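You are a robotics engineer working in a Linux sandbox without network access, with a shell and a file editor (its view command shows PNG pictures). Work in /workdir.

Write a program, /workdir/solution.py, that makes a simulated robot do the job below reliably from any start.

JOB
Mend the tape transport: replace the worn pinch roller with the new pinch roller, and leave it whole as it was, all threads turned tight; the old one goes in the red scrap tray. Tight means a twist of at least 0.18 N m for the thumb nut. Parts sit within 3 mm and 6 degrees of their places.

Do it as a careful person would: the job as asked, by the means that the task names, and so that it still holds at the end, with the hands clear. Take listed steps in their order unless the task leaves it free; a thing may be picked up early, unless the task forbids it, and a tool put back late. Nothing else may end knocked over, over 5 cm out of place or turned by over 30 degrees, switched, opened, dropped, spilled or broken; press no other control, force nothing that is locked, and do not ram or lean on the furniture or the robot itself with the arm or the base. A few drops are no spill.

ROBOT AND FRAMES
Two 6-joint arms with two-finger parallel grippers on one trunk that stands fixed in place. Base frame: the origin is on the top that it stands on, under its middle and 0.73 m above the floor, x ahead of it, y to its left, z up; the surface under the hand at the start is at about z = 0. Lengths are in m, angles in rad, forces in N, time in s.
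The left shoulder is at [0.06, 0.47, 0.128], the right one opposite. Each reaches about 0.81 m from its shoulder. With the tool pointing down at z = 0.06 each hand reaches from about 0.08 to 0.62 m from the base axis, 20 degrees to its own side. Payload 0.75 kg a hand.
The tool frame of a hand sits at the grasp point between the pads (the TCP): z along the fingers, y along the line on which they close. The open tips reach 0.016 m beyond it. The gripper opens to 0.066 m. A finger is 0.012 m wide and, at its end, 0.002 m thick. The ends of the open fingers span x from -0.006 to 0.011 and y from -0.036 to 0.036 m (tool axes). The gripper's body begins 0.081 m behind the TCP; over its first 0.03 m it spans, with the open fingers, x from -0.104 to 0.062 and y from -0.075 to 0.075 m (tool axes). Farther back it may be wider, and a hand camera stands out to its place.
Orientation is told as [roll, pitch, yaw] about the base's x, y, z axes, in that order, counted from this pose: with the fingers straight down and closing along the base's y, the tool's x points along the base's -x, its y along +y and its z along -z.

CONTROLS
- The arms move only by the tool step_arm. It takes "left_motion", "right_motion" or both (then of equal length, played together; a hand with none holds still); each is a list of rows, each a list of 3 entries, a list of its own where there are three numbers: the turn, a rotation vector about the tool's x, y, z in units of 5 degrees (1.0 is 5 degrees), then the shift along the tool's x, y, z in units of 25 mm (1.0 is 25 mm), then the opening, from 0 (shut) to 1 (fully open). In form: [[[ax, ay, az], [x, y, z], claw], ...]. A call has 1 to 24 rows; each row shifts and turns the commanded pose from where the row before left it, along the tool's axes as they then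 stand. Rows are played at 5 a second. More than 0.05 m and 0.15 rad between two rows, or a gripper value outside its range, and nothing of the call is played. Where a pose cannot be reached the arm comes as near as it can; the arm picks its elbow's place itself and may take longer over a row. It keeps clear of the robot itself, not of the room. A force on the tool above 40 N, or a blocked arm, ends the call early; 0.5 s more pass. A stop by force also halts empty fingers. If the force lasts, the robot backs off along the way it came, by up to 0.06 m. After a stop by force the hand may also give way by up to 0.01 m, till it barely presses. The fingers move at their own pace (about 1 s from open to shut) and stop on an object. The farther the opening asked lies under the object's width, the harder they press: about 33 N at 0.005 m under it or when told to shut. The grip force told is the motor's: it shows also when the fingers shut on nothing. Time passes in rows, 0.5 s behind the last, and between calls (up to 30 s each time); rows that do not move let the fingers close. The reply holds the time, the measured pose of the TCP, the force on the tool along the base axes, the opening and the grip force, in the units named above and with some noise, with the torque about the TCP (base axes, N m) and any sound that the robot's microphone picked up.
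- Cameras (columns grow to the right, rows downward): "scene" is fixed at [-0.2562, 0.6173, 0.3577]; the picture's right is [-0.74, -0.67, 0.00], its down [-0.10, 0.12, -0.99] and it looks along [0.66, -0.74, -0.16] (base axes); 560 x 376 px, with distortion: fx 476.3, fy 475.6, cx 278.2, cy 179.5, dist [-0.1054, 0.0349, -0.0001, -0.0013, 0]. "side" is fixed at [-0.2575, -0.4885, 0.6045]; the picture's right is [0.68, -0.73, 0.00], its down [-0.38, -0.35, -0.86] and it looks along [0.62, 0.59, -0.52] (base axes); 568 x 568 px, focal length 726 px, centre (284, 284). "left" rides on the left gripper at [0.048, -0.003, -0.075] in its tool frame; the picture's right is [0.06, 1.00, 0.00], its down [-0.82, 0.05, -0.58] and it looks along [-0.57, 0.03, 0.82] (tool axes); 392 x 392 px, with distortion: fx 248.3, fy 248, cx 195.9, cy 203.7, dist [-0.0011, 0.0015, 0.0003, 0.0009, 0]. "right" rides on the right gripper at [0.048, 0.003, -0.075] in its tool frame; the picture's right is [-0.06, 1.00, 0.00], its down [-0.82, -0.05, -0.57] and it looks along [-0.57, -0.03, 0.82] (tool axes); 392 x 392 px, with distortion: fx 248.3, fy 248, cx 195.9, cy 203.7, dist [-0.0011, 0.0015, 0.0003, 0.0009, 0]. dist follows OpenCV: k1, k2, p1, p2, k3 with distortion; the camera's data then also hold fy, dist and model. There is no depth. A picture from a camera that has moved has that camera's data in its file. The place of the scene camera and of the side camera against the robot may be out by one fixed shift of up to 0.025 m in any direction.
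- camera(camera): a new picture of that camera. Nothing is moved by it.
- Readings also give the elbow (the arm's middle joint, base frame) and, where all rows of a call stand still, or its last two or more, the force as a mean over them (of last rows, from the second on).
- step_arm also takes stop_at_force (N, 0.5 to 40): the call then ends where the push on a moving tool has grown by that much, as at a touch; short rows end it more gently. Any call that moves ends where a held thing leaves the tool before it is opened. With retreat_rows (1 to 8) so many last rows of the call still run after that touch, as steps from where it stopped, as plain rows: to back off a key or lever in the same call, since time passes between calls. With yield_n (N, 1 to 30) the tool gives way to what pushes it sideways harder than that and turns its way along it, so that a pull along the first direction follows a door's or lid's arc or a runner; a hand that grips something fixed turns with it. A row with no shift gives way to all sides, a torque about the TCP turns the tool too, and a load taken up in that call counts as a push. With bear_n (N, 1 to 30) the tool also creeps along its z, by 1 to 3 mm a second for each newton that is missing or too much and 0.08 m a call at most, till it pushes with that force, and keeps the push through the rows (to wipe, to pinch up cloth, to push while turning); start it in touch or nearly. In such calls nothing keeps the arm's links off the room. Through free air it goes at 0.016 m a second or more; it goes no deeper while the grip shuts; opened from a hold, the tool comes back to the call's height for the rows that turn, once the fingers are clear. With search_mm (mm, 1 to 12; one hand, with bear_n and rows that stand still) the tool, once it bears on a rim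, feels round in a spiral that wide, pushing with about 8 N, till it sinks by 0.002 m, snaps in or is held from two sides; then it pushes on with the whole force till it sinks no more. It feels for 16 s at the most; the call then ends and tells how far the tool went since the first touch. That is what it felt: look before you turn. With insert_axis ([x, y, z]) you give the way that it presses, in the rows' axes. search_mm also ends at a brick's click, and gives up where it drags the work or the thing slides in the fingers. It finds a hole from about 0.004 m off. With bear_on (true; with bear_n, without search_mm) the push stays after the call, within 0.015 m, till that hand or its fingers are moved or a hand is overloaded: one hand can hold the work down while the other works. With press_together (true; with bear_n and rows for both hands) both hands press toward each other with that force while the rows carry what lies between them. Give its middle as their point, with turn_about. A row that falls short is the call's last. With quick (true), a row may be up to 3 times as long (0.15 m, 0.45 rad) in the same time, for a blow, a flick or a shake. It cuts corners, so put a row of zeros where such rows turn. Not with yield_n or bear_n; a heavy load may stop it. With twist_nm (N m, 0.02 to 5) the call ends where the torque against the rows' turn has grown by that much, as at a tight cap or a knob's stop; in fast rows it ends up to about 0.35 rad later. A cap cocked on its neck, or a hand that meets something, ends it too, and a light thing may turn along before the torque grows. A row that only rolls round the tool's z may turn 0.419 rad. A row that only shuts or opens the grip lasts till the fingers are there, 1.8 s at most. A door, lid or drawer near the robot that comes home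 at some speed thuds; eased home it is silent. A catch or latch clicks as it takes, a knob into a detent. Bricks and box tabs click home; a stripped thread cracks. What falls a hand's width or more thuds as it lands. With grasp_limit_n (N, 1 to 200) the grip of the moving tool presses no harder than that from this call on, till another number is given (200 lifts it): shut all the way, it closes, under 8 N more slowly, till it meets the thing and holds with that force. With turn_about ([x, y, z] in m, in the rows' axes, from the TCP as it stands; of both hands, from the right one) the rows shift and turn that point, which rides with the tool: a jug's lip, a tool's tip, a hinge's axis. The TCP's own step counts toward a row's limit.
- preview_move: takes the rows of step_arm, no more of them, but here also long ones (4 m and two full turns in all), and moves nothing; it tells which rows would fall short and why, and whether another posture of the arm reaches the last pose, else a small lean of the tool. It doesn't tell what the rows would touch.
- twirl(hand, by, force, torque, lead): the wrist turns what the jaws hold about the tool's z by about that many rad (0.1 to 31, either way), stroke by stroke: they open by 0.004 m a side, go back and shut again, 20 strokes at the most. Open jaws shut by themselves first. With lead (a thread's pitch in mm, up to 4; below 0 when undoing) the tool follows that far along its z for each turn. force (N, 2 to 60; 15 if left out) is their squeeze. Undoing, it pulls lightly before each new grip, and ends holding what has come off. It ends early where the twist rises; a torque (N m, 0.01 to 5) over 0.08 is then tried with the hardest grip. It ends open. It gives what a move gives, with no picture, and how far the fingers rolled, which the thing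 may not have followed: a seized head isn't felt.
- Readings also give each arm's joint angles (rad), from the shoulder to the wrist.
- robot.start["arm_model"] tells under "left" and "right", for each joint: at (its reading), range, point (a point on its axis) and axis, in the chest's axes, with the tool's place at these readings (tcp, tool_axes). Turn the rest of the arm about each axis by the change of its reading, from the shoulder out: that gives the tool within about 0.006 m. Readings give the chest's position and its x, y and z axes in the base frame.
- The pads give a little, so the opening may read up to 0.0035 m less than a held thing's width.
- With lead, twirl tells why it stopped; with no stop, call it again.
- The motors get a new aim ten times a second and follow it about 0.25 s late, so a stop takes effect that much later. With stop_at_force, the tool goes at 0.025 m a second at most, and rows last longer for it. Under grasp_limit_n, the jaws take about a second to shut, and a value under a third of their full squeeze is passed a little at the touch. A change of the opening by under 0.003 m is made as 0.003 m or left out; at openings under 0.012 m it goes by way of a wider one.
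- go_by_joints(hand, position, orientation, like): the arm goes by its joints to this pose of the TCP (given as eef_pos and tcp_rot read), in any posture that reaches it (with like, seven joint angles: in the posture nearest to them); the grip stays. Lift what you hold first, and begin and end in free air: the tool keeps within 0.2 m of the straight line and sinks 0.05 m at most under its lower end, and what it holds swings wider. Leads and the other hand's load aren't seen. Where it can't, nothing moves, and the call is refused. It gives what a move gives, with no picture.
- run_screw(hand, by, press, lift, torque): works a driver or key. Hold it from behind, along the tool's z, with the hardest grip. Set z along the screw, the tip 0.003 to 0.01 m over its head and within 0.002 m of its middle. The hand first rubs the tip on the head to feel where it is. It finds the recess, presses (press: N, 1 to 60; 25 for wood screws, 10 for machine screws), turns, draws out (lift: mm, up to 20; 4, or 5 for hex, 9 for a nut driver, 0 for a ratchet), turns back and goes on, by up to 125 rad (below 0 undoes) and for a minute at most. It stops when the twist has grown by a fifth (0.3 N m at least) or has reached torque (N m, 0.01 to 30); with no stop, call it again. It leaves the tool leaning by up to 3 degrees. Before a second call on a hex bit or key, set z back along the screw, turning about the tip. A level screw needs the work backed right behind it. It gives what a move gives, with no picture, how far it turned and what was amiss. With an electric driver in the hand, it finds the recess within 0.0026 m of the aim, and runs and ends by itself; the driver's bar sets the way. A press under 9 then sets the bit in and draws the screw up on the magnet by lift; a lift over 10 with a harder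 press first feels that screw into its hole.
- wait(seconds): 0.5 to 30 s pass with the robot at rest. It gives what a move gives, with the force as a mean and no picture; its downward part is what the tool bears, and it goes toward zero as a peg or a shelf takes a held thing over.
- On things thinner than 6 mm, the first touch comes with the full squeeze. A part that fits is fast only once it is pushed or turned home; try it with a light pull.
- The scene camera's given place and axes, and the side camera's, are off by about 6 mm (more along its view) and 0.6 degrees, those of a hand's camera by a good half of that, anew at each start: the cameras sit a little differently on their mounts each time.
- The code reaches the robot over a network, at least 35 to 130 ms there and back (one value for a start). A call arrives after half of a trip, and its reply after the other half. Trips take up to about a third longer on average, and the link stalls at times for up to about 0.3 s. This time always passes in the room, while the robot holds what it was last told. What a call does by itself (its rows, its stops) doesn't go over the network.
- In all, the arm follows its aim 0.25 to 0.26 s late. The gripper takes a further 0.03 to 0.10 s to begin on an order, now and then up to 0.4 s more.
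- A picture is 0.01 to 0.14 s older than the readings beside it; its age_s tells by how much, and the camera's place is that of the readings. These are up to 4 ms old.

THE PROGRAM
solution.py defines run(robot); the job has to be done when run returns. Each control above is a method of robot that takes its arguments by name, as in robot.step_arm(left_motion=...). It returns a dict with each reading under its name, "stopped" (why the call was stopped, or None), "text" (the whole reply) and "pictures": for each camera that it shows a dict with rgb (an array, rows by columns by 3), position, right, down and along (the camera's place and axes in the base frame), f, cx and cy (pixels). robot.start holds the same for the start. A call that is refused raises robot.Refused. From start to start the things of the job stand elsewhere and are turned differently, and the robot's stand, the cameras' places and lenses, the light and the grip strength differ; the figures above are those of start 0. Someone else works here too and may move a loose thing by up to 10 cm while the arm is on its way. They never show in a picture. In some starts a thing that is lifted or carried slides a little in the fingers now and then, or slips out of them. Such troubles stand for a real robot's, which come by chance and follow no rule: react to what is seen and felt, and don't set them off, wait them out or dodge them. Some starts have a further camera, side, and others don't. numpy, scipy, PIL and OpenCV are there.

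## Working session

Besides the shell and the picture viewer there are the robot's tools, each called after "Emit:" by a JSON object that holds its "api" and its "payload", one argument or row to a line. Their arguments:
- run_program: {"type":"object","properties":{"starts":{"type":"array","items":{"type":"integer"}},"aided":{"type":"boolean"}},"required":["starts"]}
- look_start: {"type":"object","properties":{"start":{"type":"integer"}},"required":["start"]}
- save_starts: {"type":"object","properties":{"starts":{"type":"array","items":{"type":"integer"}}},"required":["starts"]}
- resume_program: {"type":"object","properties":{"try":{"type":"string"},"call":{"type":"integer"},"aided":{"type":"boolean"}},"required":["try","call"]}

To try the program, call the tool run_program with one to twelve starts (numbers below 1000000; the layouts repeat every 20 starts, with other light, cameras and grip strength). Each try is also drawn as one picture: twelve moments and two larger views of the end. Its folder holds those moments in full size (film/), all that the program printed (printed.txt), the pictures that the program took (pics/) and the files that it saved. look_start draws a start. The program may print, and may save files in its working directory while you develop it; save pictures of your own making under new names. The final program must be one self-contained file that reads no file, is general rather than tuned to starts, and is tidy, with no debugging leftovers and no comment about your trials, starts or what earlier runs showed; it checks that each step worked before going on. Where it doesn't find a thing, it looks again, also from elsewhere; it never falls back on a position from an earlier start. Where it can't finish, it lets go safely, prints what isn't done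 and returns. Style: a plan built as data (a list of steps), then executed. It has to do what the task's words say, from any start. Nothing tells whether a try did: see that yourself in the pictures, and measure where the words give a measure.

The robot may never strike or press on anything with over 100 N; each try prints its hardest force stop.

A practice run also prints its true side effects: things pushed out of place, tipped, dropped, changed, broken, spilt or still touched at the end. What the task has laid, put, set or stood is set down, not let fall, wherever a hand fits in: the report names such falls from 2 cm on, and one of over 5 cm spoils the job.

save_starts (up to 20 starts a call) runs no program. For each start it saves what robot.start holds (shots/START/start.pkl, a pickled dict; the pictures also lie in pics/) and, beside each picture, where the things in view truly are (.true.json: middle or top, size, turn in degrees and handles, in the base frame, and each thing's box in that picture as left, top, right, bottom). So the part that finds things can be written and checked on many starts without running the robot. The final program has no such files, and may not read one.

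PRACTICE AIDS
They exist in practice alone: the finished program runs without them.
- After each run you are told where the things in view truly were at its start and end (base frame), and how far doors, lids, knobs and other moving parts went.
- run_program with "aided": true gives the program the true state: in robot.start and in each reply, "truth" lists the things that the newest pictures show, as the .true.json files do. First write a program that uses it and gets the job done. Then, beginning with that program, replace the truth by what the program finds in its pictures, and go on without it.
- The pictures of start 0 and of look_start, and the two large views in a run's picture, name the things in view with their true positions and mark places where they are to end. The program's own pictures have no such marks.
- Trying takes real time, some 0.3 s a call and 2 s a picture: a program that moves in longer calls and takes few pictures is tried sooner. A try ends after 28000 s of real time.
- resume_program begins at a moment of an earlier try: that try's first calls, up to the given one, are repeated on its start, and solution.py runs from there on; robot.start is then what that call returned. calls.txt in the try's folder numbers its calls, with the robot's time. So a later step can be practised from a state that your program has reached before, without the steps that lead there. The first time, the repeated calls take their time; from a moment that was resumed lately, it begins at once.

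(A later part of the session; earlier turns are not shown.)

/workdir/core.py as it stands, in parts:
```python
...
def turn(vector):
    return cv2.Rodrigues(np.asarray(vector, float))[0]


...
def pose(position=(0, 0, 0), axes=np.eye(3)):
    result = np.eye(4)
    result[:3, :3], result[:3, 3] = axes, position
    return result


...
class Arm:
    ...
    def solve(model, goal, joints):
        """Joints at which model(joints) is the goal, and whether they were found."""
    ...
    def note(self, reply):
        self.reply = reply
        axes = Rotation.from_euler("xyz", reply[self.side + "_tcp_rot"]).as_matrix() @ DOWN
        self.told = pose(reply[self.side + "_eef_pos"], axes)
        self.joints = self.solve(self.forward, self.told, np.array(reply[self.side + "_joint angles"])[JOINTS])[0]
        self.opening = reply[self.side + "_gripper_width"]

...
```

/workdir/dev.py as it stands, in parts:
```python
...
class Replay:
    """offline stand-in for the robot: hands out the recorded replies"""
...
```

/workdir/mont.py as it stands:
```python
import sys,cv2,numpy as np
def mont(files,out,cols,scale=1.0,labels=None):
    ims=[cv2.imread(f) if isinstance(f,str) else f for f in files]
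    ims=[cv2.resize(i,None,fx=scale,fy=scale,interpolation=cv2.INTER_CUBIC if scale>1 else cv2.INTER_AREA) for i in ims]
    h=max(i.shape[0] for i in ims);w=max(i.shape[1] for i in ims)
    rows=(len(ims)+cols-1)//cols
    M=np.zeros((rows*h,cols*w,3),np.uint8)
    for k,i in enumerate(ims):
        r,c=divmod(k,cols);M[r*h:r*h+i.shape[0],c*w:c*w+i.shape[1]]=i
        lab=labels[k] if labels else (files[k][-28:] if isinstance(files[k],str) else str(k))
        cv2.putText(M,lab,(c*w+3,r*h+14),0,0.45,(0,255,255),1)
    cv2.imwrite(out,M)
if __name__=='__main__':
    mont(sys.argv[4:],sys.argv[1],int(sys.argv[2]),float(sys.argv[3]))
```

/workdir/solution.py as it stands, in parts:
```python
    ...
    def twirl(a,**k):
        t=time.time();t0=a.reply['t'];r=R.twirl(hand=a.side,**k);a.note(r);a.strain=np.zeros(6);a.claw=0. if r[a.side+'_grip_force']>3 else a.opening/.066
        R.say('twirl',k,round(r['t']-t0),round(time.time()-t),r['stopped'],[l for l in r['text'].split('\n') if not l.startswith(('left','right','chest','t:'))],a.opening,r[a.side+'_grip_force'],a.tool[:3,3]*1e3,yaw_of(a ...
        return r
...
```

Emit:
{"api": "run_program", "payload": {
  "starts": [0,2,5,8],
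  "aided": true
}}

```text
start 0: the program crashed; ended at 150 s after 51 calls; force stops 1, the hardest at 40 N; side effects: dk nut2 is still touched; picture: runs/005_start0/film.png
truly, at the start (base frame, m): tape guide middle [0.335, 0.172, 0.063], turned -90.0 degrees; tape guide middle [0.335, 0.008, 0.063], turned -90.0 degrees; new pinch roller middle [0.246, -0.205, 0.017], turned -21.0 degrees; roller cap middle [0.321, 0.062, 0.07], turned -90.0 degrees; head shield middle [0.335, 0.09, 0.088], turned -90.0 degrees; cover spacer middle [0.335, 0.172, 0.092], turned -90.0 degrees; head cover middle [0.335, 0.09, 0.105], turned -90.0 degrees; thumb nut middle [0.335, 0.172, 0.118], turned -90.0 degrees; thumb nut middle [0.335, 0.008, 0.118], turned -90.0 degrees; worn pinch roller middle [0.321, 0.062, 0.056], turned -90.0 degrees; scrap top [0.43, -0.175, 0.013], turned -90.0 degrees; tape transport middle [0.335, 0.09, 0.066], turned -90.0 degrees; tape transport work board middle [0.335, 0.09, 0.005], turned -90.0 degrees; red scrap tray middle [0.43, -0.175, 0.02], turned -90.0 degrees; tape transport leaflet middle [0.605, 0.09, 0.133], turned -90.0 degrees
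truly, at the end (base frame, m): tape guide middle [0.335, 0.172, 0.063], turned -90.0 degrees; tape guide middle [0.335, 0.008, 0.063], turned -90.0 degrees; new pinch roller middle [0.246, -0.205, 0.017], turned -21.0 degrees; roller cap middle [0.321, 0.062, 0.07], turned -90.0 degrees; head shield middle [0.335, 0.091, 0.089], turned -90.0 degrees; cover spacer middle [0.335, 0.172, 0.092], turned -92.0 degrees; head cover middle [0.335, 0.09, 0.105], turned -90.0 degrees; thumb nut middle [0.335, 0.172, 0.118], turned -5.0 degrees; thumb nut middle [0.335, 0.008, 0.118], turned -19.0 degrees; worn pinch roller middle [0.321, 0.062, 0.056], turned -90.0 degrees; scrap top [0.43, -0.175, 0.013], turned -90.0 degrees; tape transport middle [0.335, 0.09, 0.066], turned -90.0 degrees; tape transport work board middle [0.335, 0.09, 0.005], turned -90.0 degrees; red scrap tray middle [0.43, -0.175, 0.02], turned -90.0 degrees; tape transport leaflet middle [0.605, 0.09, 0.133], turned -90.0 degrees; yellow choir t-shirt middle [0.28, -0.454, 0.033], its own corners (two of the hem, then the upper outer ends) [[0.214, -0.457, 0.002], [0.271, -0.459, 0.001], [0.308, -0.552, 0.001], [0.223, -0.376, 0.006]], the middle of its top edge [0.362, -0.46, 0.002], 20% lying open
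Traceback (most recent call last):
  File "solution.py", line 7, in run
    try: go(robot)
         ~~^^^^^^^
  File "solution.py", line 87, in go
    park(a,k,*spot)
    ~~~~^^^^^^^^^^^
  File "solution.py", line 53, in park
    over(a,up(t,.008));look(a,k+' low');a.move((up(t,-.002),.02),touching=True);R.say('down',difference(t,a.tool)*1e3,a.reply[a.side+'_contact_force'])
    ~~~~^^^^^^^^^^^^^^
  File "solution.py", line 41, in over
    a.move(*legs,opening=opening);R.say('over miss',difference(goal,a.tool)*1e3)
    ~~~~~~^^^^^^^^^^^^^^^^^^^^^^^
  File "/workdir/core.py", line 458, in move
    self.play(track + track[-1:], opening, touching)
    ~~~~~~~~~^^^^^^^^^^^^^^^^^^^^^^^^^^^^^^^^^^^^^^^
  File "/workdir/core.py", line 432, in play
    self.note(self.robot.step_arm(**{self.side + "_motion": rows}))
              ~~~~~~~~~~~~~~~~~~~^^^^^^^^^^^^^^^^^^^^^^^^^^^^^^^^^
  File "/workdir/dev.py", line 8, in f
    t=time.time();r=getattr(s.robot,n)(**k);s.log.append((n,k,r,time.time()-t))
                    ~~~~~~~~~~~~~~~~~~^^^^^
Refused: row 1 steps farther than a row can; nothing moved

start 2: the program crashed; ended at 219 s after 54 calls; force stops 1, the hardest at 40 N; side effects: dk nut2 is still touched; picture: runs/005_start2/film.png
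truly, at the start (base frame, m): tape guide middle [0.335, 0.122, 0.063], turned -90.0 degrees; tape guide middle [0.335, -0.042, 0.063], turned -90.0 degrees; new pinch roller middle [0.259, -0.247, 0.017], turned -58.0 degrees; roller cap middle [0.321, 0.012, 0.07], turned -90.0 degrees; head shield middle [0.335, 0.04, 0.088], turned -90.0 degrees; cover spacer middle [0.335, 0.122, 0.092], turned -90.0 degrees; head cover middle [0.335, 0.04, 0.105], turned -90.0 degrees; thumb nut middle [0.335, 0.122, 0.118], turned -90.0 degrees; thumb nut middle [0.335, -0.042, 0.118], turned -90.0 degrees; worn pinch roller middle [0.321, 0.012, 0.056], turned -90.0 degrees; scrap top [0.43, -0.225, 0.013], turned -90.0 degrees; tape transport middle [0.335, 0.04, 0.066], turned -90.0 degrees; tape transport work board middle [0.335, 0.04, 0.005], turned -90.0 degrees; red scrap tray middle [0.43, -0.225, 0.02], turned -90.0 degrees; tape transport leaflet middle [0.605, 0.04, 0.133], turned -90.0 degrees
truly, at the end (base frame, m): tape guide middle [0.334, 0.121, 0.063], turned -91.0 degrees; tape guide middle [0.33, -0.043, 0.063], turned -91.0 degrees; new pinch roller middle [0.259, -0.247, 0.017], turned -58.0 degrees; roller cap middle [0.318, 0.012, 0.07], turned -91.0 degrees; head shield middle [0.332, 0.039, 0.089], turned -91.0 degrees; head cover middle [0.332, 0.039, 0.105], turned -91.0 degrees; thumb nut middle [0.334, 0.121, 0.119], turned -151.0 degrees; thumb nut middle [0.33, -0.043, 0.118], turned 124.0 degrees; worn pinch roller middle [0.318, 0.012, 0.056], turned -91.0 degrees; tape transport middle [0.332, 0.039, 0.066], turned -91.0 degrees; tape transport work board middle [0.335, 0.04, 0.005], turned -90.0 degrees; red scrap tray middle [0.43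, -0.225, 0.02], turned -90.0 degrees; tape transport leaflet middle [0.605, 0.04, 0.133], turned -90.0 degrees; orange record cloth middle [0.278, 0.563, 0.02], its own corners [[0.265, 0.555, 0.001], [0.205, 0.491, 0.006], [0.345, 0.5, 0.001], [0.32, 0.638, 0.001]], 29% lying open
Traceback (most recent call last):
  File "solution.py", line 7, in run
    try: go(robot)
         ~~^^^^^^^
  File "solution.py", line 87, in go
    park(a,k,*spot)
    ~~~~^^^^^^^^^^^
  File "solution.py", line 53, in park
    over(a,up(t,.008));look(a,k+' low');a.move((up(t,-.002),.02),touching=True);R.say('down',difference(t,a.tool)*1e3,a.reply[a.side+'_contact_force'])
    ~~~~^^^^^^^^^^^^^^
  File "solution.py", line 41, in over
    a.move(*legs,opening=opening);R.say('over miss',difference(goal,a.tool)*1e3)
    ~~~~~~^^^^^^^^^^^^^^^^^^^^^^^
  File "/workdir/core.py", line 458, in move
    self.play(track + track[-1:], opening, touching)
    ~~~~~~~~~^^^^^^^^^^^^^^^^^^^^^^^^^^^^^^^^^^^^^^^
  File "/workdir/core.py", line 432, in play
    self.note(self.robot.step_arm(**{self.side + "_motion": rows}))
              ~~~~~~~~~~~~~~~~~~~^^^^^^^^^^^^^^^^^^^^^^^^^^^^^^^^^
  File "/workdir/dev.py", line 8, in f
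    t=time.time();r=getattr(s.robot,n)(**k);s.log.append((n,k,r,time.time()-t))
                    ~~~~~~~~~~~~~~~~~~^^^^^
Refused: row 1 steps farther than a row can; nothing moved

start 5: the program crashed; ended at 242 s after 28 calls; force stops 0; side effects: dk cover is still touched; picture: runs/005_start5/film.png
truly, at the start (base frame, m): tape guide middle [0.335, 0.272, 0.063], turned -90.0 degrees; tape guide middle [0.335, 0.108, 0.063], turned -90.0 degrees; new pinch roller middle [0.238, -0.05, 0.017], turned -107.0 degrees; roller cap middle [0.321, 0.162, 0.07], turned -90.0 degrees; head shield middle [0.335, 0.19, 0.088], turned -90.0 degrees; head cover middle [0.335, 0.19, 0.105], turned -90.0 degrees; thumb nut middle [0.335, 0.272, 0.118], turned -90.0 degrees; thumb nut middle [0.335, 0.108, 0.118], turned -90.0 degrees; worn pinch roller middle [0.321, 0.162, 0.056], turned -90.0 degrees; scrap top [0.348, -0.033, 0.013], turned -131.0 degrees; yellow choir t-shirt middle [0.28, -0.354, 0.033], its own corners (two of the hem, then the upper outer ends) [[0.214, -0.357, 0.002], [0.271, -0.359, 0.001], [0.308, -0.452, 0.001], [0.223, -0.276, 0.006]], the middle of its top edge [0.362, -0.36, 0.002], 20% lying open; tape transport middle [0.335, 0.19, 0.066], turned -90.0 degrees; tape transport work board middle [0.335, 0.19, 0.005], turned -90.0 degrees; plywood locker door middle [0.339, -0.835, 0.325], turned to 0.0 degrees (shut 0.0, open 85.0); tape transport leaflet middle [0.605, 0.19, 0.133], turned -90.0 degrees
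truly, at the end (base frame, m): tape guide middle [0.336, 0.272, 0.063], turned -90.0 degrees; tape guide middle [0.335, 0.108, 0.063], turned -90.0 degrees; new pinch roller middle [0.238, -0.05, 0.017], turned -107.0 degrees; roller cap middle [0.321, 0.162, 0.07], turned -90.0 degrees; head shield middle [0.336, 0.19, 0.089], turned -90.0 degrees; head cover middle [0.336, 0.19, 0.105], turned -90.0 degrees; thumb nut middle [0.335, 0.272, 0.119], turned 91.0 degrees; thumb nut middle [0.335, 0.108, 0.118], turned -90.0 degrees; worn pinch roller middle [0.321, 0.162, 0.056], turned -90.0 degrees; scrap top [0.348, -0.033, 0.013], turned -131.0 degrees; tape transport middle [0.335, 0.19, 0.066], turned -90.0 degrees; tape transport work board middle [0.335, 0.19, 0.005], turned -90.0 degrees; red scrap tray middle [0.348, -0.033, 0.02], turned -131.0 degrees; tape transport leaflet middle [0.605, 0.19, 0.133], turned -90.0 degrees; yellow choir t-shirt middle [0.28, -0.354, 0.033], its own corners (two of the hem, then the upper outer ends) [[0.214, -0.357, 0.002], [0.271, -0.359, 0.001], [0.308, -0.452, 0.001], [0.223, -0.276, 0.006]], the middle of its top edge [0.362, -0.36, 0.002], 20% lying open
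truly, parts that move: plywood locker door turns from 0 (shut) to 85 (open) degrees: 0 at the start, 0 to 0 on the way, 0 at the end
Traceback (most recent call last):
  File "solution.py", line 7, in run
    try: go(robot)
         ~~^^^^^^^
  File "solution.py", line 78, in go
    g=take(a,k,.004,.014,.028,off=0);del held[k];undo(a,k);lift(a,k,.135)
                                                 ~~~~^^^^^
  File "solution.py", line 63, in undo
    else: raise Trouble('nut')
          ^^^^^^^^^^^^^^^^^^^^
core.Trouble: nut

start 8: the program crashed; ended at 291 s after 28 calls; force stops 0; side effects: none; picture: runs/005_start8/film.png
truly, at the start (base frame, m): tape guide middle [0.335, 0.222, 0.063], turned -90.0 degrees; tape guide middle [0.335, 0.058, 0.063], turned -90.0 degrees; new pinch roller middle [0.232, -0.111, 0.017], turned -5.0 degrees; roller cap middle [0.321, 0.112, 0.07], turned -90.0 degrees; head shield middle [0.335, 0.14, 0.088], turned -90.0 degrees; head cover middle [0.335, 0.14, 0.105], turned -90.0 degrees; thumb nut middle [0.335, 0.222, 0.118], turned -90.0 degrees; thumb nut middle [0.335, 0.058, 0.118], turned -90.0 degrees; worn pinch roller middle [0.321, 0.112, 0.056], turned -90.0 degrees; scrap top [0.43, -0.125, 0.013], turned -90.0 degrees; tape transport middle [0.335, 0.14, 0.066], turned -90.0 degrees; tape transport work board middle [0.335, 0.14, 0.005], turned -90.0 degrees; red scrap tray middle [0.43, -0.125, 0.02], turned -90.0 degrees; tape transport leaflet middle [0.605, 0.14, 0.133], turned -90.0 degrees; yellow choir t-shirt middle [0.28, -0.404, 0.033], its own corners (two of the hem, then the upper outer ends) [[0.214, -0.407, 0.002], [0.27, -0.409, 0.001], [0.308, -0.503, 0.001], [0.222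, -0.326, 0.006]], the middle of its top edge [0.362, -0.41, 0.002], 20% lying open
truly, at the end (base frame, m): tape guide middle [0.335, 0.222, 0.063], turned -90.0 degrees; tape guide middle [0.335, 0.058, 0.063], turned -90.0 degrees; new pinch roller middle [0.232, -0.111, 0.017], turned -5.0 degrees; roller cap middle [0.321, 0.112, 0.07], turned -90.0 degrees; head shield middle [0.335, 0.14, 0.088], turned -90.0 degrees; head cover middle [0.335, 0.14, 0.105], turned -90.0 degrees; thumb nut middle [0.335, 0.222, 0.123], turned -128.0 degrees; thumb nut middle [0.335, 0.058, 0.118], turned -90.0 degrees; worn pinch roller middle [0.321, 0.112, 0.056], turned -90.0 degrees; scrap top [0.43, -0.125, 0.013], turned -90.0 degrees; tape transport middle [0.335, 0.14, 0.066], turned -90.0 degrees; tape transport work board middle [0.335, 0.14, 0.005], turned -90.0 degrees; red scrap tray middle [0.43, -0.125, 0.02], turned -90.0 degrees; tape transport leaflet middle [0.605, 0.14, 0.133], turned -90.0 degrees; yellow choir t-shirt middle [0.28, -0.404, 0.033], its own corners (two of the hem, then the upper outer ends) [[0.214, -0.407, 0.002], [0.27, -0.409, 0.001], [0.308, -0.503, 0.001], [0.222, -0.326, 0.006]], the middle of its top edge [0.362, -0.41, 0.002], 20% lying open
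Traceback (most recent call last):
  File "solution.py", line 7, in run
    try: go(robot)
         ~~^^^^^^^
  File "solution.py", line 78, in go
    g=take(a,k,.004,.014,.028,off=0);del held[k];undo(a,k);lift(a,k,.135)
                                                 ~~~~^^^^^
  File "solution.py", line 63, in undo
    else: raise Trouble('nut')
          ^^^^^^^^^^^^^^^^^^^^
core.Trouble: nut
```

```bash
cd /workdir; stat -c '%y %n' runs/005_start*/{solution.py,log.pkl}; cut -c1-420 runs/005_start0/log.txt | head -48; grep -A2 'twirl {' runs/005_start{5,8}/log.txt -h | grep -v look| cut -c1-420
```

```text
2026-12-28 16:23:15.314764035 +0000 runs/005_start0/solution.py
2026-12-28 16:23:13.356870018 +0000 runs/005_start2/solution.py
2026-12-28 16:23:15.049671189 +0000 runs/005_start5/solution.py
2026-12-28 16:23:15.210298590 +0000 runs/005_start8/solution.py
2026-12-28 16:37:32.741712192 +0000 runs/005_start0/log.pkl
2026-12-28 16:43:25.049729034 +0000 runs/005_start2/log.pkl
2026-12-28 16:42:03.081725116 +0000 runs/005_start5/log.pkl
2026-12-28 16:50:30.805749388 +0000 runs/005_start8/log.pkl
c2 t2 look first [-2.3  9.5 -0.6] 0.9 83
c4 t4 look first [-0.2 -4.5  1.2] 0.96 299
c6 t9 look second [ 0.4 -0.7 -1.4] 0.98 507
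c7 t13 over miss [ 0.4  0.6  0.4 -3.2 -1.7  4. ]
c8 t13 look nutL hover [-0.5  0.4 -0.8] 0.97 256
c12 t17 hover miss [ 0.4 -0.1  2.7 -2.5  2.5  2. ]
c13 t18 down miss [-0.4 -0.4 -2.8  1.7  6.1  2.1]
c14 t18 look nutL around [-0.2 -0.1 -0. ] 0.97 221
c18 t22 around miss [-0.2 -1.2 -0.3 -2.   1.   0.9]
c19 t24 grip 0.0269 [ 0.5 -0.4 -0.8  0.  -0.1  1.8]
c20 t24 look nutL gripped [0.2 0.2 0.3] 0.93 117
c21 t72 twirl {'by': -6.28, 'lead': -2.0, 'force': 25} 48 274 the arm has no room for the strokes ['fingers rolled: -1.169', 'strokes: 5', 'stopped: the arm has no room for the strokes'] 0.027 22.8 [ -0.6  83.4 130.1] 2.302320181133135 [0.8 0.2 1.6 0.1 1.3 3. ]
c22 t72 look nutL twirled [-0.3 -0.2 -0.1] 1.0 89
c22 t72 [([0.335, 0.172, 0.118], -22.0, 0), ([0.335, 0.008, 0.118], -90.0, 0)]
c23 t74 lift stopped in row 8 (left hand): the held thing left the tool; the commanded pose is now the measured one 0.0 [-1.2 -3.5  2.6 -5.9 -4.1 -3.6] [-1.2, -0.4, -0.5]
c24 t74 look nutL lifted [ 0.2 -0.2  0.2] 0.98 83
c24 t74 [([0.335, 0.172, 0.118], -33.0, 0), ([0.335, 0.008, 0.118], -90.0, 0)]
c26 t82 over miss [  0.3  -0.6   1.6  -4.3  -1.8 -11.4]
c27 t82 look nutL low [-0.6  0.8  0.7] 0.57 23
c28 t84 down [ -0.4  -0.7   3.1   0.3   4.6 -13. ] [2.5, -0.5, 4.7]
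c31 t86 look nutL parked [0.4 0.9 1.4] 1.0 34
c31 t86 [205.5 380.7   9. ] [([0.335, 0.172, 0.118], -31.0, 0), ([0.335, 0.008, 0.118], -90.0, 0)]
c32 t91 over miss [ -3.7  -0.7   2.9  -6.9  -7.7 -11.4]
c33 t91 look nutR hover [ 0.2 -0.4 -1. ] 0.91 251
c37 t96 hover miss [  0.8   0.   -1.   -7.1 -11.9  -1.4]
c38 t97 down miss [-1.7  1.   3.7 -6.8 -2.6 -2.8]
c39 t97 look nutR around [0.1 0.  0.1] 0.96 254
c43 t102 around miss [ 0.4  1.4  0.6  7.6 -3.7 -4.8]
c44 t103 grip 0.0269 [-0.1 -0.4  0.2  0.7 -5.5 -8.8]
c45 t103 look nutR gripped [ 0.   0.1 -0. ] 0.95 162
c46 t146 twirl {'by': -6.28, 'lead': -2.0, 'force': 25} 43 374 the arm has no room for the strokes ['fingers rolled: -1.169', 'strokes: 5', 'stopped: the arm has no room for the strokes'] 0.0266 22.5 [  1.2 -83.1 131.6] 2.0784390725866277 [1.  0.7 0.9 0.1 1.6 3.1]
c47 t146 look nutR twirled [-0.8 -0.1  0.4] 0.99 174
c47 t146 [([0.335, 0.172, 0.118], -5.0, 0), ([0.335, 0.008, 0.118], -24.0, 0)]
c48 t148 lift None 0.0262 [ -0.2  -0.5  21.1 -24.7 -18.    1.6] [-16.8, 21.6, -21.5]
c49 t148 look nutR lifted [ 0.  -1.2 -1. ] 0.99 173
c49 t148 [([0.335, 0.173, 0.118], -5.0, 1), ([0.335, 0.009, 0.12], -22.0, 1)]
c21 t69 twirl {'by': -6.28, 'lead': -2.0, 'force': 25} 44 207 it turns too hard, or the strokes slip, at about 1.89 N m ['fingers rolled: -0.593', 'strokes: 2', 'stopped: it turns too hard, or the strokes slip, at about 1.89 N m'] 0.066 0.0 [  0.4  80.7 122. ] 1.6707604510628473 [ 0.6 -0.   2.   0.   1.2  2.3]
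c22 t69 [([0.335, 0.272, 0.118], -73.0, 0), ([0.335, 0.108, 0.118], -90.0, 0)]
c23 t93 twirl {'by': -31, 'lead': -2.0, 'force': 25} 24 88 the force on the tool changed by as much as was asked; the commanded pose is now the measured one ['stopped: the force on the tool changed by as much as was asked; the commanded pose is now the measured one', 'fingers rolled: 0.0', 'strokes: 0'] 0.066 0.0 [  2.6  80.8 129.5] 2.452494690748548 [ 0.6 -0.   1.9  0.   1.2  3.1]
c24 t93 [([0.335, 0.272, 0.118], -73.0, 0), ([0.335, 0.108, 0.118], -90.0, 0)]
c25 t160 twirl {'by': -31, 'lead': -2.0, 'force': 25} 67 383 None ['fingers rolled: -2.793', 'strokes: 3'] 0.066 0.0 [  1.2  82.  133.3] 2.092519049851635 [ 0.6 -0.   1.9  0.   1.2  2.7]
c26 t160 [([0.335, 0.272, 0.118], 89.0, 0), ([0.335, 0.108, 0.118], -90.0, 0)]
c27 t242 twirl {'by': -31, 'lead': -2.0, 'force': 25} 82 369 None ['fingers rolled: -6.301', 'strokes: 4'] 0.0655 0.0 [ -1.6  80.1 130.9] 2.467735427283182 [ 0.6 -0.   1.9  0.1  1.2  3.1]
c28 t242 [([0.335, 0.272, 0.119], 91.0, 0), ([0.335, 0.108, 0.118], -90.0, 0)]
--
c21 t87 twirl {'by': -6.28, 'lead': -2.0, 'force': 25} 63 419 None ['fingers rolled: -5.603', 'strokes: 7'] 0.042 0.1 [  0.2  81.8 131.9] 1.919421393067144 [ 0.7  0.1  1.8 -0.   1.3  2.7]
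c22 t87 [([0.335, 0.222, 0.119], -126.0, 0), ([0.335, 0.058, 0.118], -90.0, 0)]
c23 t154 twirl {'by': -31, 'lead': -2.0, 'force': 25} 68 407 None ['fingers rolled: -7.33', 'strokes: 6'] 0.042 0.1 [ -0.6  81.8 133.5] 1.8925063738786325 [ 0.7  0.1  1.8 -0.   1.3  2.7]
c24 t154 [([0.335, 0.222, 0.12], -68.0, 0), ([0.335, 0.058, 0.118], -90.0, 0)]
c25 t227 twirl {'by': -31, 'lead': -2.0, 'force': 25} 73 402 None ['fingers rolled: -8.378', 'strokes: 5'] 0.0629 0.2 [ -0.8  82.2 134.7] 1.8671892131146408 [ 0.7  0.1  1.8 -0.   1.3  2.6]
c26 t227 [([0.335, 0.222, 0.121], 51.0, 0), ([0.335, 0.058, 0.118], -90.0, 0)]
c27 t290 twirl {'by': -31, 'lead': -2.0, 'force': 25} 63 335 None ['fingers rolled: -9.425', 'strokes: 4'] 0.066 0.2 [ -0.6  82.  136.6] 1.8545628858120797 [ 0.7  0.1  1.8 -0.   1.3  2.6]
c28 t290 [([0.335, 0.222, 0.123], -128.0, 0), ([0.335, 0.058, 0.118], -90.0, 0)]
```

```bash
cd /workdir; cat > tools.py <<'E'
from core import *
from dev import *
from mont import mont
import sys
np.set_printoptions(precision=2,suppress=True,linewidth=200)
def shots(run):
    "list of (call number, tag, picture, mark data)"
    L=pickle.load(open(run+'/log.pkl','rb'));out=[];c=-1
    for n,a,r,t in L:
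        if n!='mark': c+=1
        if n=='camera': out.append([c,'',r['pictures'][a['camera']],None])
        if n=='mark' and out and out[-1][3] is None: out[-1][1]=a['tag'];out[-1][3]=r
    return out
def show(run,sel,cols=4,k=1.2,out='v/a.png'):
    S=[s for s in shots(run) if sel(s)]
    mont([cv2.rotate(s[2]['rgb'][...,::-1].copy(),cv2.ROTATE_180) for s in S],out,cols,k,['%d %s'%(s[0],s[1]) for s in S])
E
python3 -c "
from tools import *
show('runs/005_start0',lambda s:'nut' in s[1],5,1.0)
L=pickle.load(open('runs/005_start0/log.pkl','rb'));tp=0
for n,a,r,t in L[:34]:
    if n=='mark':continue
    print(n[:4],round(r.get('t',tp)-tp,1),round(t,1),end=' | ');tp=r.get('t',tp)
"
```

```text
star 0.0 0 | step 2.0 5.2 | came 0.0 0.9 | step 1.9 4.0 | came 0.0 0.8 | step 4.7 12.2 | came 0.0 1.6 | step 4.4 10.2 | came 0.0 0.8 | step 1.1 2.4 | step 1.0 3.6 | step 1.0 3.0 | step 1.0 2.0 | step 1.2 3.4 | came 0.0 0.9 | step 1.1 2.6 | step 1.0 4.0 | step 1.0 2.0 | step 1.0 1.9 | step 1.2 7.3 | came 0.0 1.3 | twir 48.0 274.0 | came 0.0 2.3 | step 2.6 16.5 | came 0.0 1.0 | step 5.6 11.5 | 
```

View /workdir/v/a.png

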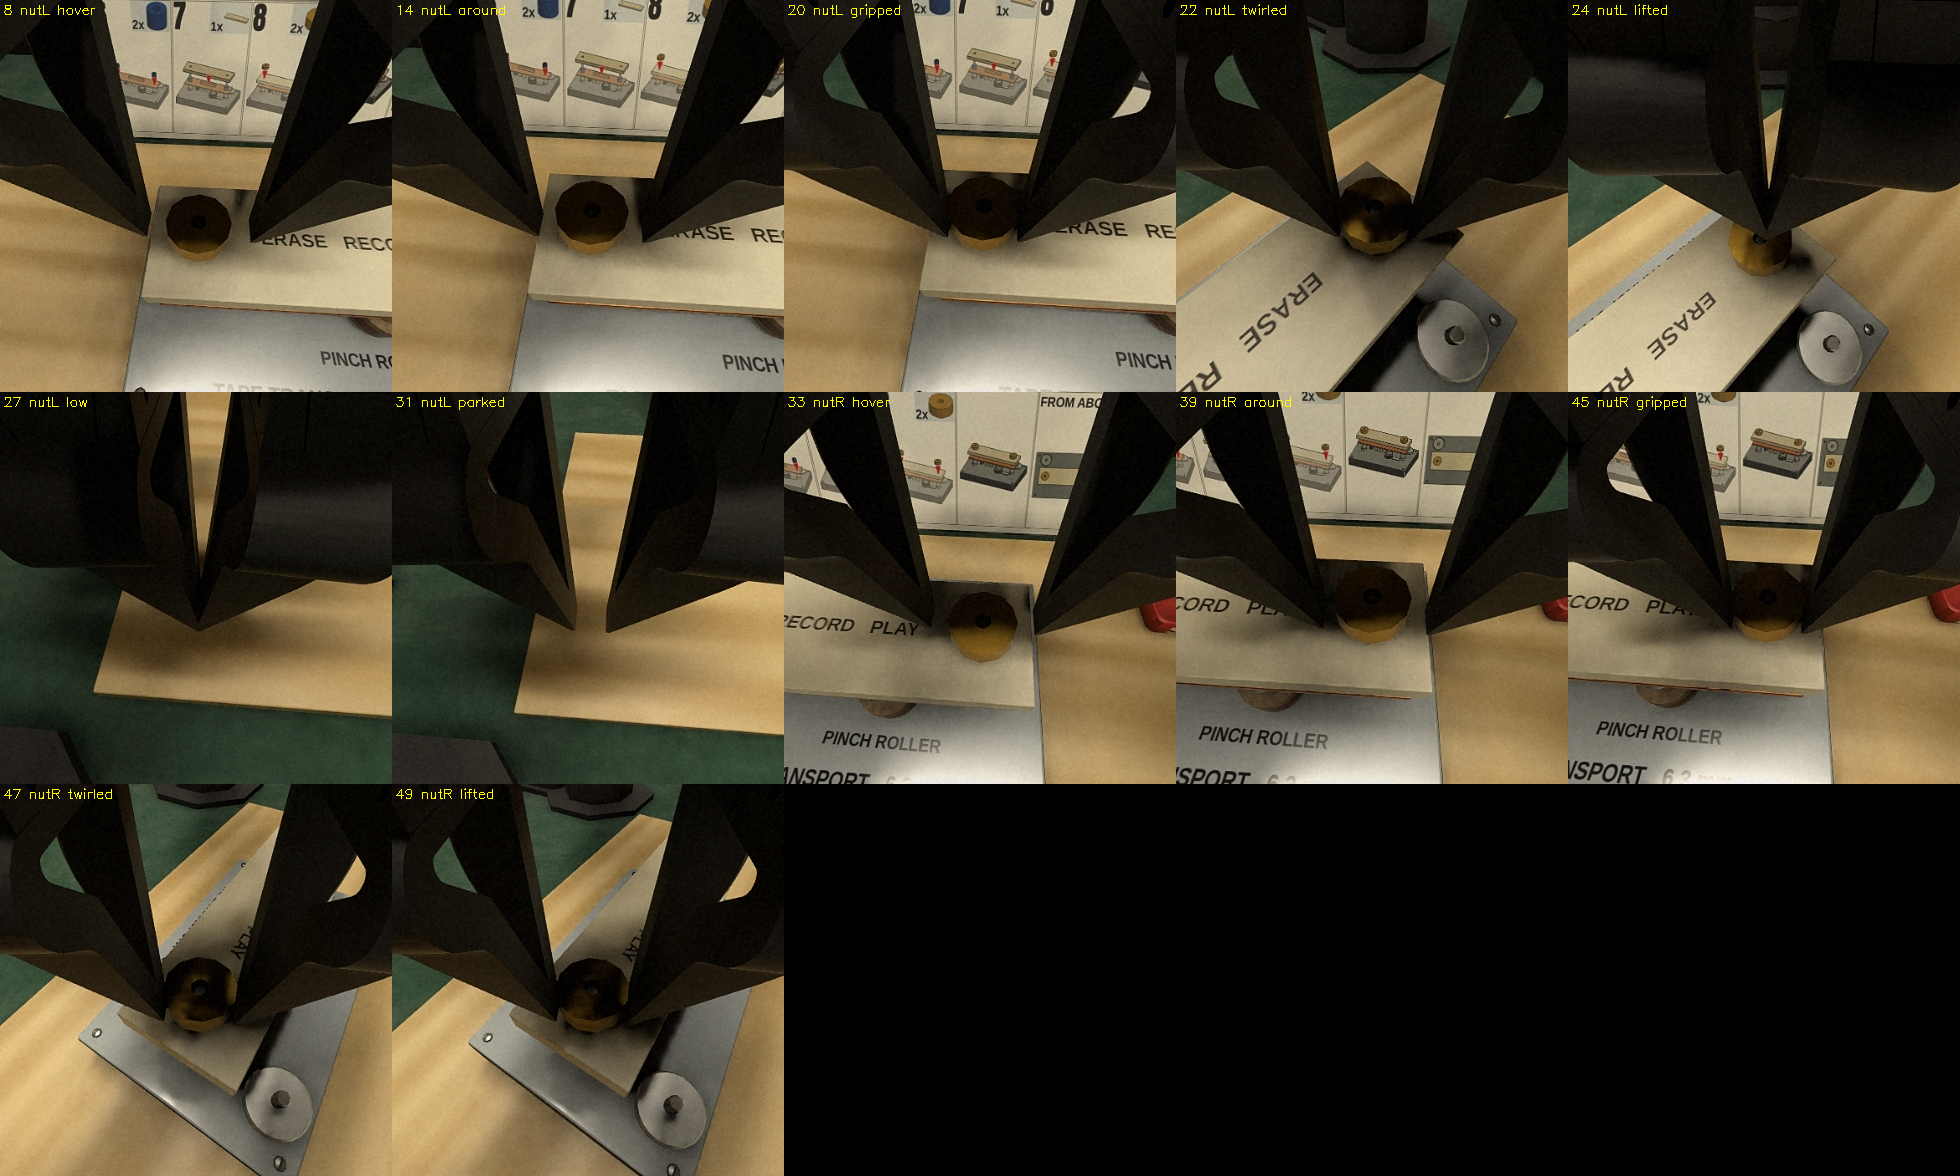

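```bash
cd /workdir
cat > an7.py <<'E'
from tools import *
np.set_printoptions(precision=1,suppress=True,linewidth=200)
def series(run,h):
    R=Replay(run);a=Arm(R,h);C=a.told.copy();out=[];c=0
    for n,k,r,t in R.log[1:]:
        if n=='mark':continue
        c+=1
        if n=='camera':continue
        q0=a.joints;a.note(r)
        if n!='step_arm' or r['stopped']:
            if n=='step_arm' and h+'_motion' not in k: continue
            break
        if h+'_motion' not in k: continue
        qs=[]
        for tr,sh,cl in k[h+'_motion']:
            C=C@pose(np.array(sh)*.025,turn(np.radians(np.array(tr)*5)));qs.append(a.solve(a.forward,C,qs[-1] if qs else q0)[0])
        out.append((c,q0,a.joints,np.array(qs),r))
    return out
if __name__=='__main__':
  for run in sys.argv[1:]:
    print(run);p=None
    for c,q0,q,qs,r in series(run,'left'):
        if p is not None:print(c,len(qs),'dcmd',(qs[-1]-p)*1e3,'dq',(q-q0)*1e3,'err',(qs[-1]-q)*1e3)
        p=qs[-1]
E
python3 an7.py runs/005_start{0,2,5,8}
```

```text
runs/005_start0
5 17 dcmd [   60.3   232.   -164.7    34.9    -7.7 -1548.8] dq [   56.9   196.3  -147.     35.5   -13.6 -1549.7] err [ 3.8 10.  -7.2 -1.   4.4 -2. ]
7 18 dcmd [   7.2   37.6  102.9    1.5 -137.3 1589.4] dq [  10.1   40.8   84.     1.6 -126.  1580.3] err [ 0.9  6.8 11.6 -1.1 -6.9  7.1]
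9 2 dcmd [-9.7 -0.1 -0.   1.7 -3.2  0.6] dq [-4.9  0.5  4.3 -1.1 -9.3  7.1] err [-3.9  6.3  7.2  1.7 -0.8  0.6]
10 2 dcmd [  9.3 -40.9  -0.1   0.2   1.8 -13.6] dq [ 6.1 -5.8  0.5 -0.9  0.6 -5.6] err [ -0.6 -28.8   6.6   2.8   0.4  -7.5]
11 2 dcmd [-10.8   0.   -0.1  -0.1  -2.1   1.4] dq [-7.7 -4.6  0.2  0.7 -0.4 -4.7] err [ -3.7 -24.1   6.2   2.   -1.4  -1.4]
12 2 dcmd [10.8 40.3  0.4 -0.1 -0.4  6.9] dq [ 6.1  9.9  1.5 -0.7 -1.   5.9] err [ 0.9  6.3  5.2  2.6 -0.9 -0.4]
13 3 dcmd [ -9.3  11.5  31.5  -0.  -41.   -7.7] dq [ -2.    5.7  28.    0.3 -39.2  -2.2] err [-6.5 12.1  8.7  2.2 -2.6 -5.8]
15 2 dcmd [-0.4  6.9  0.  -0.6 -0.1 -1.9] dq [-1.7  7.3  4.7 -0.1 -4.8 -3. ] err [-5.2 11.8  4.1  1.7  2.1 -4.7]
16 2 dcmd [  7.1 -39.3  -0.2   0.3  -1.6   6.7] dq [-0.8 -0.  -0.9  1.4  2.4 -1.1] err [  2.7 -27.5   4.8   0.7  -1.9   3.1]
17 2 dcmd [-0.   0.6  0.  -0.   1.2  0. ] dq [ 0.3 -3.9  0.9 -0.6 -0.6  1.6] err [  2.4 -23.    3.9   1.3  -0.2   1.6]
18 2 dcmd [ 0.  -0.  -0.  -0.  -1.2  0. ] dq [ 0.3 -0.2 -0.5  0.   0.6  0.4] err [  2.1 -22.9   4.3   1.3  -2.    1.2]
19 1 dcmd [-0.  0. -0.  0.  0. -0.] dq [ 1.6 -0.6 -0.9  2.2  0.8  0.1] err [  0.5 -22.3   5.2  -0.9  -2.8   1.1]
runs/005_start2
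5 17 dcmd [   72.1   242.1  -192.6   -14.1   -36.2 -1529.7] dq [   66.5   207.1  -170.1   -10.6   -42.5 -1526.9] err [  4.3  14.2 -13.   -4.2  -0.8   0.4]
7 18 dcmd [   5.3   32.4  103.1   12.7 -120.  1580.7] dq [   5.1   33.1   84.1   12.6 -116.9 1573.3] err [ 4.5 13.5  6.  -4.  -3.9  7.9]
9 2 dcmd [  0.3  -0.    0.  -13.4  -0.9  -4.6] dq [  3.2  -0.    3.8 -14.4  -3.9   2.8] err [ 1.5 13.5  2.2 -3.  -0.9  0.6]
10 2 dcmd [-9.8 -0.1  0.1 16.8 -1.8 -3.7] dq [-6.1  3.5 -1.3 13.1 -0.6 -3.4] err [-2.2  9.9  3.6  0.8 -2.2  0.2]
11 2 dcmd [ 10.3 -40.1  -0.1 -12.    4.1   0.9] dq [ 4.2 -3.9  1.2 -8.7  2.1 -1.2] err [  3.9 -26.2   2.4  -2.5  -0.1   2.4]
12 2 dcmd [-8.  -0.1  0.1 12.6 -4.1  7.3] dq [-2.4 -6.7  1.9 11.9 -6.2  7.5] err [ -1.7 -19.7   0.6  -1.9   2.    2.2]
13 6 dcmd [  5.4  50.8  40.2 -15.2 -47.1 -14.2] dq [  0.9  18.9  34.3 -12.5 -40.1  -6.5] err [ 2.8 12.2  6.5 -4.6 -5.  -5.5]
15 2 dcmd [-5.7 -0.  -0.  15.  -2.  -2.2] dq [-0.9  2.1  0.5 13.  -3.7 -7.8] err [-2.  10.1  6.  -2.6 -3.4  0.1]
16 2 dcmd [  0.6 -38.1   0.  -13.9   9.1  13.5] dq [  0.6  -1.1   0.7 -13.1   7.9   7.5] err [ -2.  -26.9   5.3  -3.3  -2.1   6.1]
17 2 dcmd [ -1.3  -0.6   0.   15.3 -15.8 -10.1] dq [-2.6 -3.2 -0.9 17.  -9.3 -4.3] err [ -0.7 -24.2   6.2  -5.   -8.6   0.3]
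18 2 dcmd [  6.5   0.1   0.  -17.7  10.8  10.3] dq [  3.3  -1.2   1.9 -19.4   1.7   6.6] err [  2.5 -22.9   4.4  -3.3   0.5   4. ]
19 1 dcmd [-0. -0.  0. -0.  0. -0.] dq [ 2.1 -0.4 -0.   1.  -3.9  3.8] err [  0.4 -22.4   4.4  -4.3   4.4   0.1]
runs/005_start5
5 17 dcmd [  143.4   155.7   -79.4   -14.6  -108.7 -1424.5] dq [  134.8   155.3   -64.    -10.7  -110.4 -1421.4] err [ 1.6  9.5 -9.1 -0.4 -4.1 -8.6]
7 18 dcmd [  18.3   44.7  109.9    7.  -134.4 1588.7] dq [  20.8   49.6   91.9    3.3 -129.4 1576.6] err [-0.9  4.6  8.9  3.3 -9.1  3.4]
9 2 dcmd [-14.4 -39.3   0.3   8.1  -3.1 -10.8] dq [-12.9 -14.2   4.9   8.3  -8.7  -5.3] err [ -2.4 -20.5   4.3   3.1  -3.5  -2.1]
10 2 dcmd [12.3 43.4 -0.1 -2.3 -1.  10.4] dq [ 9.5 14.3  0.6 -0.3  0.1  9.6] err [ 0.4  8.6  3.6  1.1 -4.7 -1.3]
11 2 dcmd [-11.1 -43.3   0.    0.3  -1.  -15.3] dq [ -7.5 -16.7   0.5   0.8  -1.6 -14.8] err [ -3.1 -18.    3.2   0.6  -4.1  -1.7]
12 2 dcmd [10.4 44.9 -0.1 -4.9 -0.5 15.6] dq [ 3.  18.2  0.5 -0.4 -3.7  3.2] err [ 4.2  8.7  2.5 -4.  -0.9 10.7]
13 3 dcmd [  0.3   9.7  34.   -0.5 -44.4   4.4] dq [  1.6  12.1  29.4  -0.1 -36.6  10.6] err [ 2.9  6.3  7.1 -4.4 -8.8  4.5]
15 2 dcmd [ -3.7  -0.    0.   -0.6  -2.9 -14.5] dq [ 1.7  0.9  2.8 -7.2 -6.2  0.1] err [ -2.4   5.3   4.4   2.3  -5.4 -10.1]
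16 2 dcmd [ -3.3 -39.    0.1  14.5  -0.7  -2.6] dq [ -5.5 -11.   -0.2  16.2  -3.5 -11.9] err [ -0.2 -22.6   4.7   0.6  -2.7  -0.7]
17 2 dcmd [ 10.1  43.3   0.1 -17.4  11.2  13.2] dq [  7.5  12.8   1.3 -15.    2.3  14.5] err [ 2.4  7.9  3.5 -1.9  6.2 -2. ]
18 2 dcmd [-11.4 -42.4  -0.1  13.5  -9.6 -17.3] dq [ -5.3 -13.2  -0.1   7.7  -0.6 -13.9] err [ -3.7 -21.3   3.5   3.9  -2.9  -5.4]
19 1 dcmd [ 0.  0. -0. -0.  0.  0.] dq [-2.7  0.1 -0.5  3.9  0.3 -4. ] err [ -1.  -21.4   4.    0.1  -3.1  -1.4]
runs/005_start8
5 16 dcmd [  113.8   228.3  -133.3   -37.5   -73.7 -1422.9] dq [  103.6   200.8  -123.6   -33.    -76.7 -1426.5] err [  4.6  11.8 -10.   -4.3  -0.   -0.5]
7 18 dcmd [  18.2   32.1  113.7   11.6 -126.2 1594.6] dq [  23.1   33.8   93.5    5.  -119.5 1597.2] err [-0.3 10.1 10.2  2.3 -6.8 -3.1]
9 2 dcmd [-14.    0.1  -0.2   3.8  -2.9 -21.8] dq [-13.1   1.    1.3   7.7  -4.9 -26.1] err [-1.1  9.1  8.7 -1.6 -4.8  1.1]
10 2 dcmd [ 13.1   0.1  -0.  -11.7   2.7  20.1] dq [ 6.9  0.3  2.2 -5.6 -0.7 19.4] err [ 5.1  9.   6.5 -7.6 -1.3  1.9]
11 2 dcmd [ -5.8 -37.2  -0.1   9.9  -5.4 -15.2] dq [ 0.7 -6.8  1.5 -1.5 -0.5 -5.9] err [ -1.4 -21.4   5.    3.7  -6.2  -7.4]
12 2 dcmd [-1.9 39.2  0.  -0.2 -2.1 -1. ] dq [-3.5  7.8  0.6  6.4 -3.5 -7. ] err [ 0.2 10.   4.4 -2.9 -4.8 -1.4]
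13 3 dcmd [  8.7  11.8  39.1 -11.2 -47.4  13.9] dq [  3.1   8.8  35.6  -6.8 -47.9   8.2] err [ 5.8 13.   7.8 -7.2 -4.4  4.3]
15 2 dcmd [ -8.3  -0.   -0.   11.2  -4.  -12.4] dq [-0.3  1.7  0.9  5.9 -3.9 -2.1] err [-2.3 11.3  6.9 -2.  -4.5 -6. ]
16 2 dcmd [ -0.   -0.   -0.  -10.7  -1.4  -0. ] dq [-0.9  0.3 -0.  -6.  -2.1 -8. ] err [-1.4 10.9  6.9 -6.6 -3.8  1.9]
17 2 dcmd [-0.1  0.   0.  11.2  5.5 13.7] dq [ 0.2  2.2  0.6  6.  -1.  10.3] err [-1.6  8.8  6.4 -1.4  2.6  5.3]
18 2 dcmd [ -0.  -36.3   0.  -10.7   1.5 -12.7] dq [-1.1 -1.7 -0.8 -4.5  2.3 -6.8] err [ -0.5 -25.8   7.2  -7.6   1.9  -0.6]
19 1 dcmd [-0.  0. -0.  0.  0.  0.] dq [ 3.1 -1.6  0.  -2.9 -2.6  4. ] err [ -3.5 -24.2   7.2  -4.7   4.5  -4.6]
```

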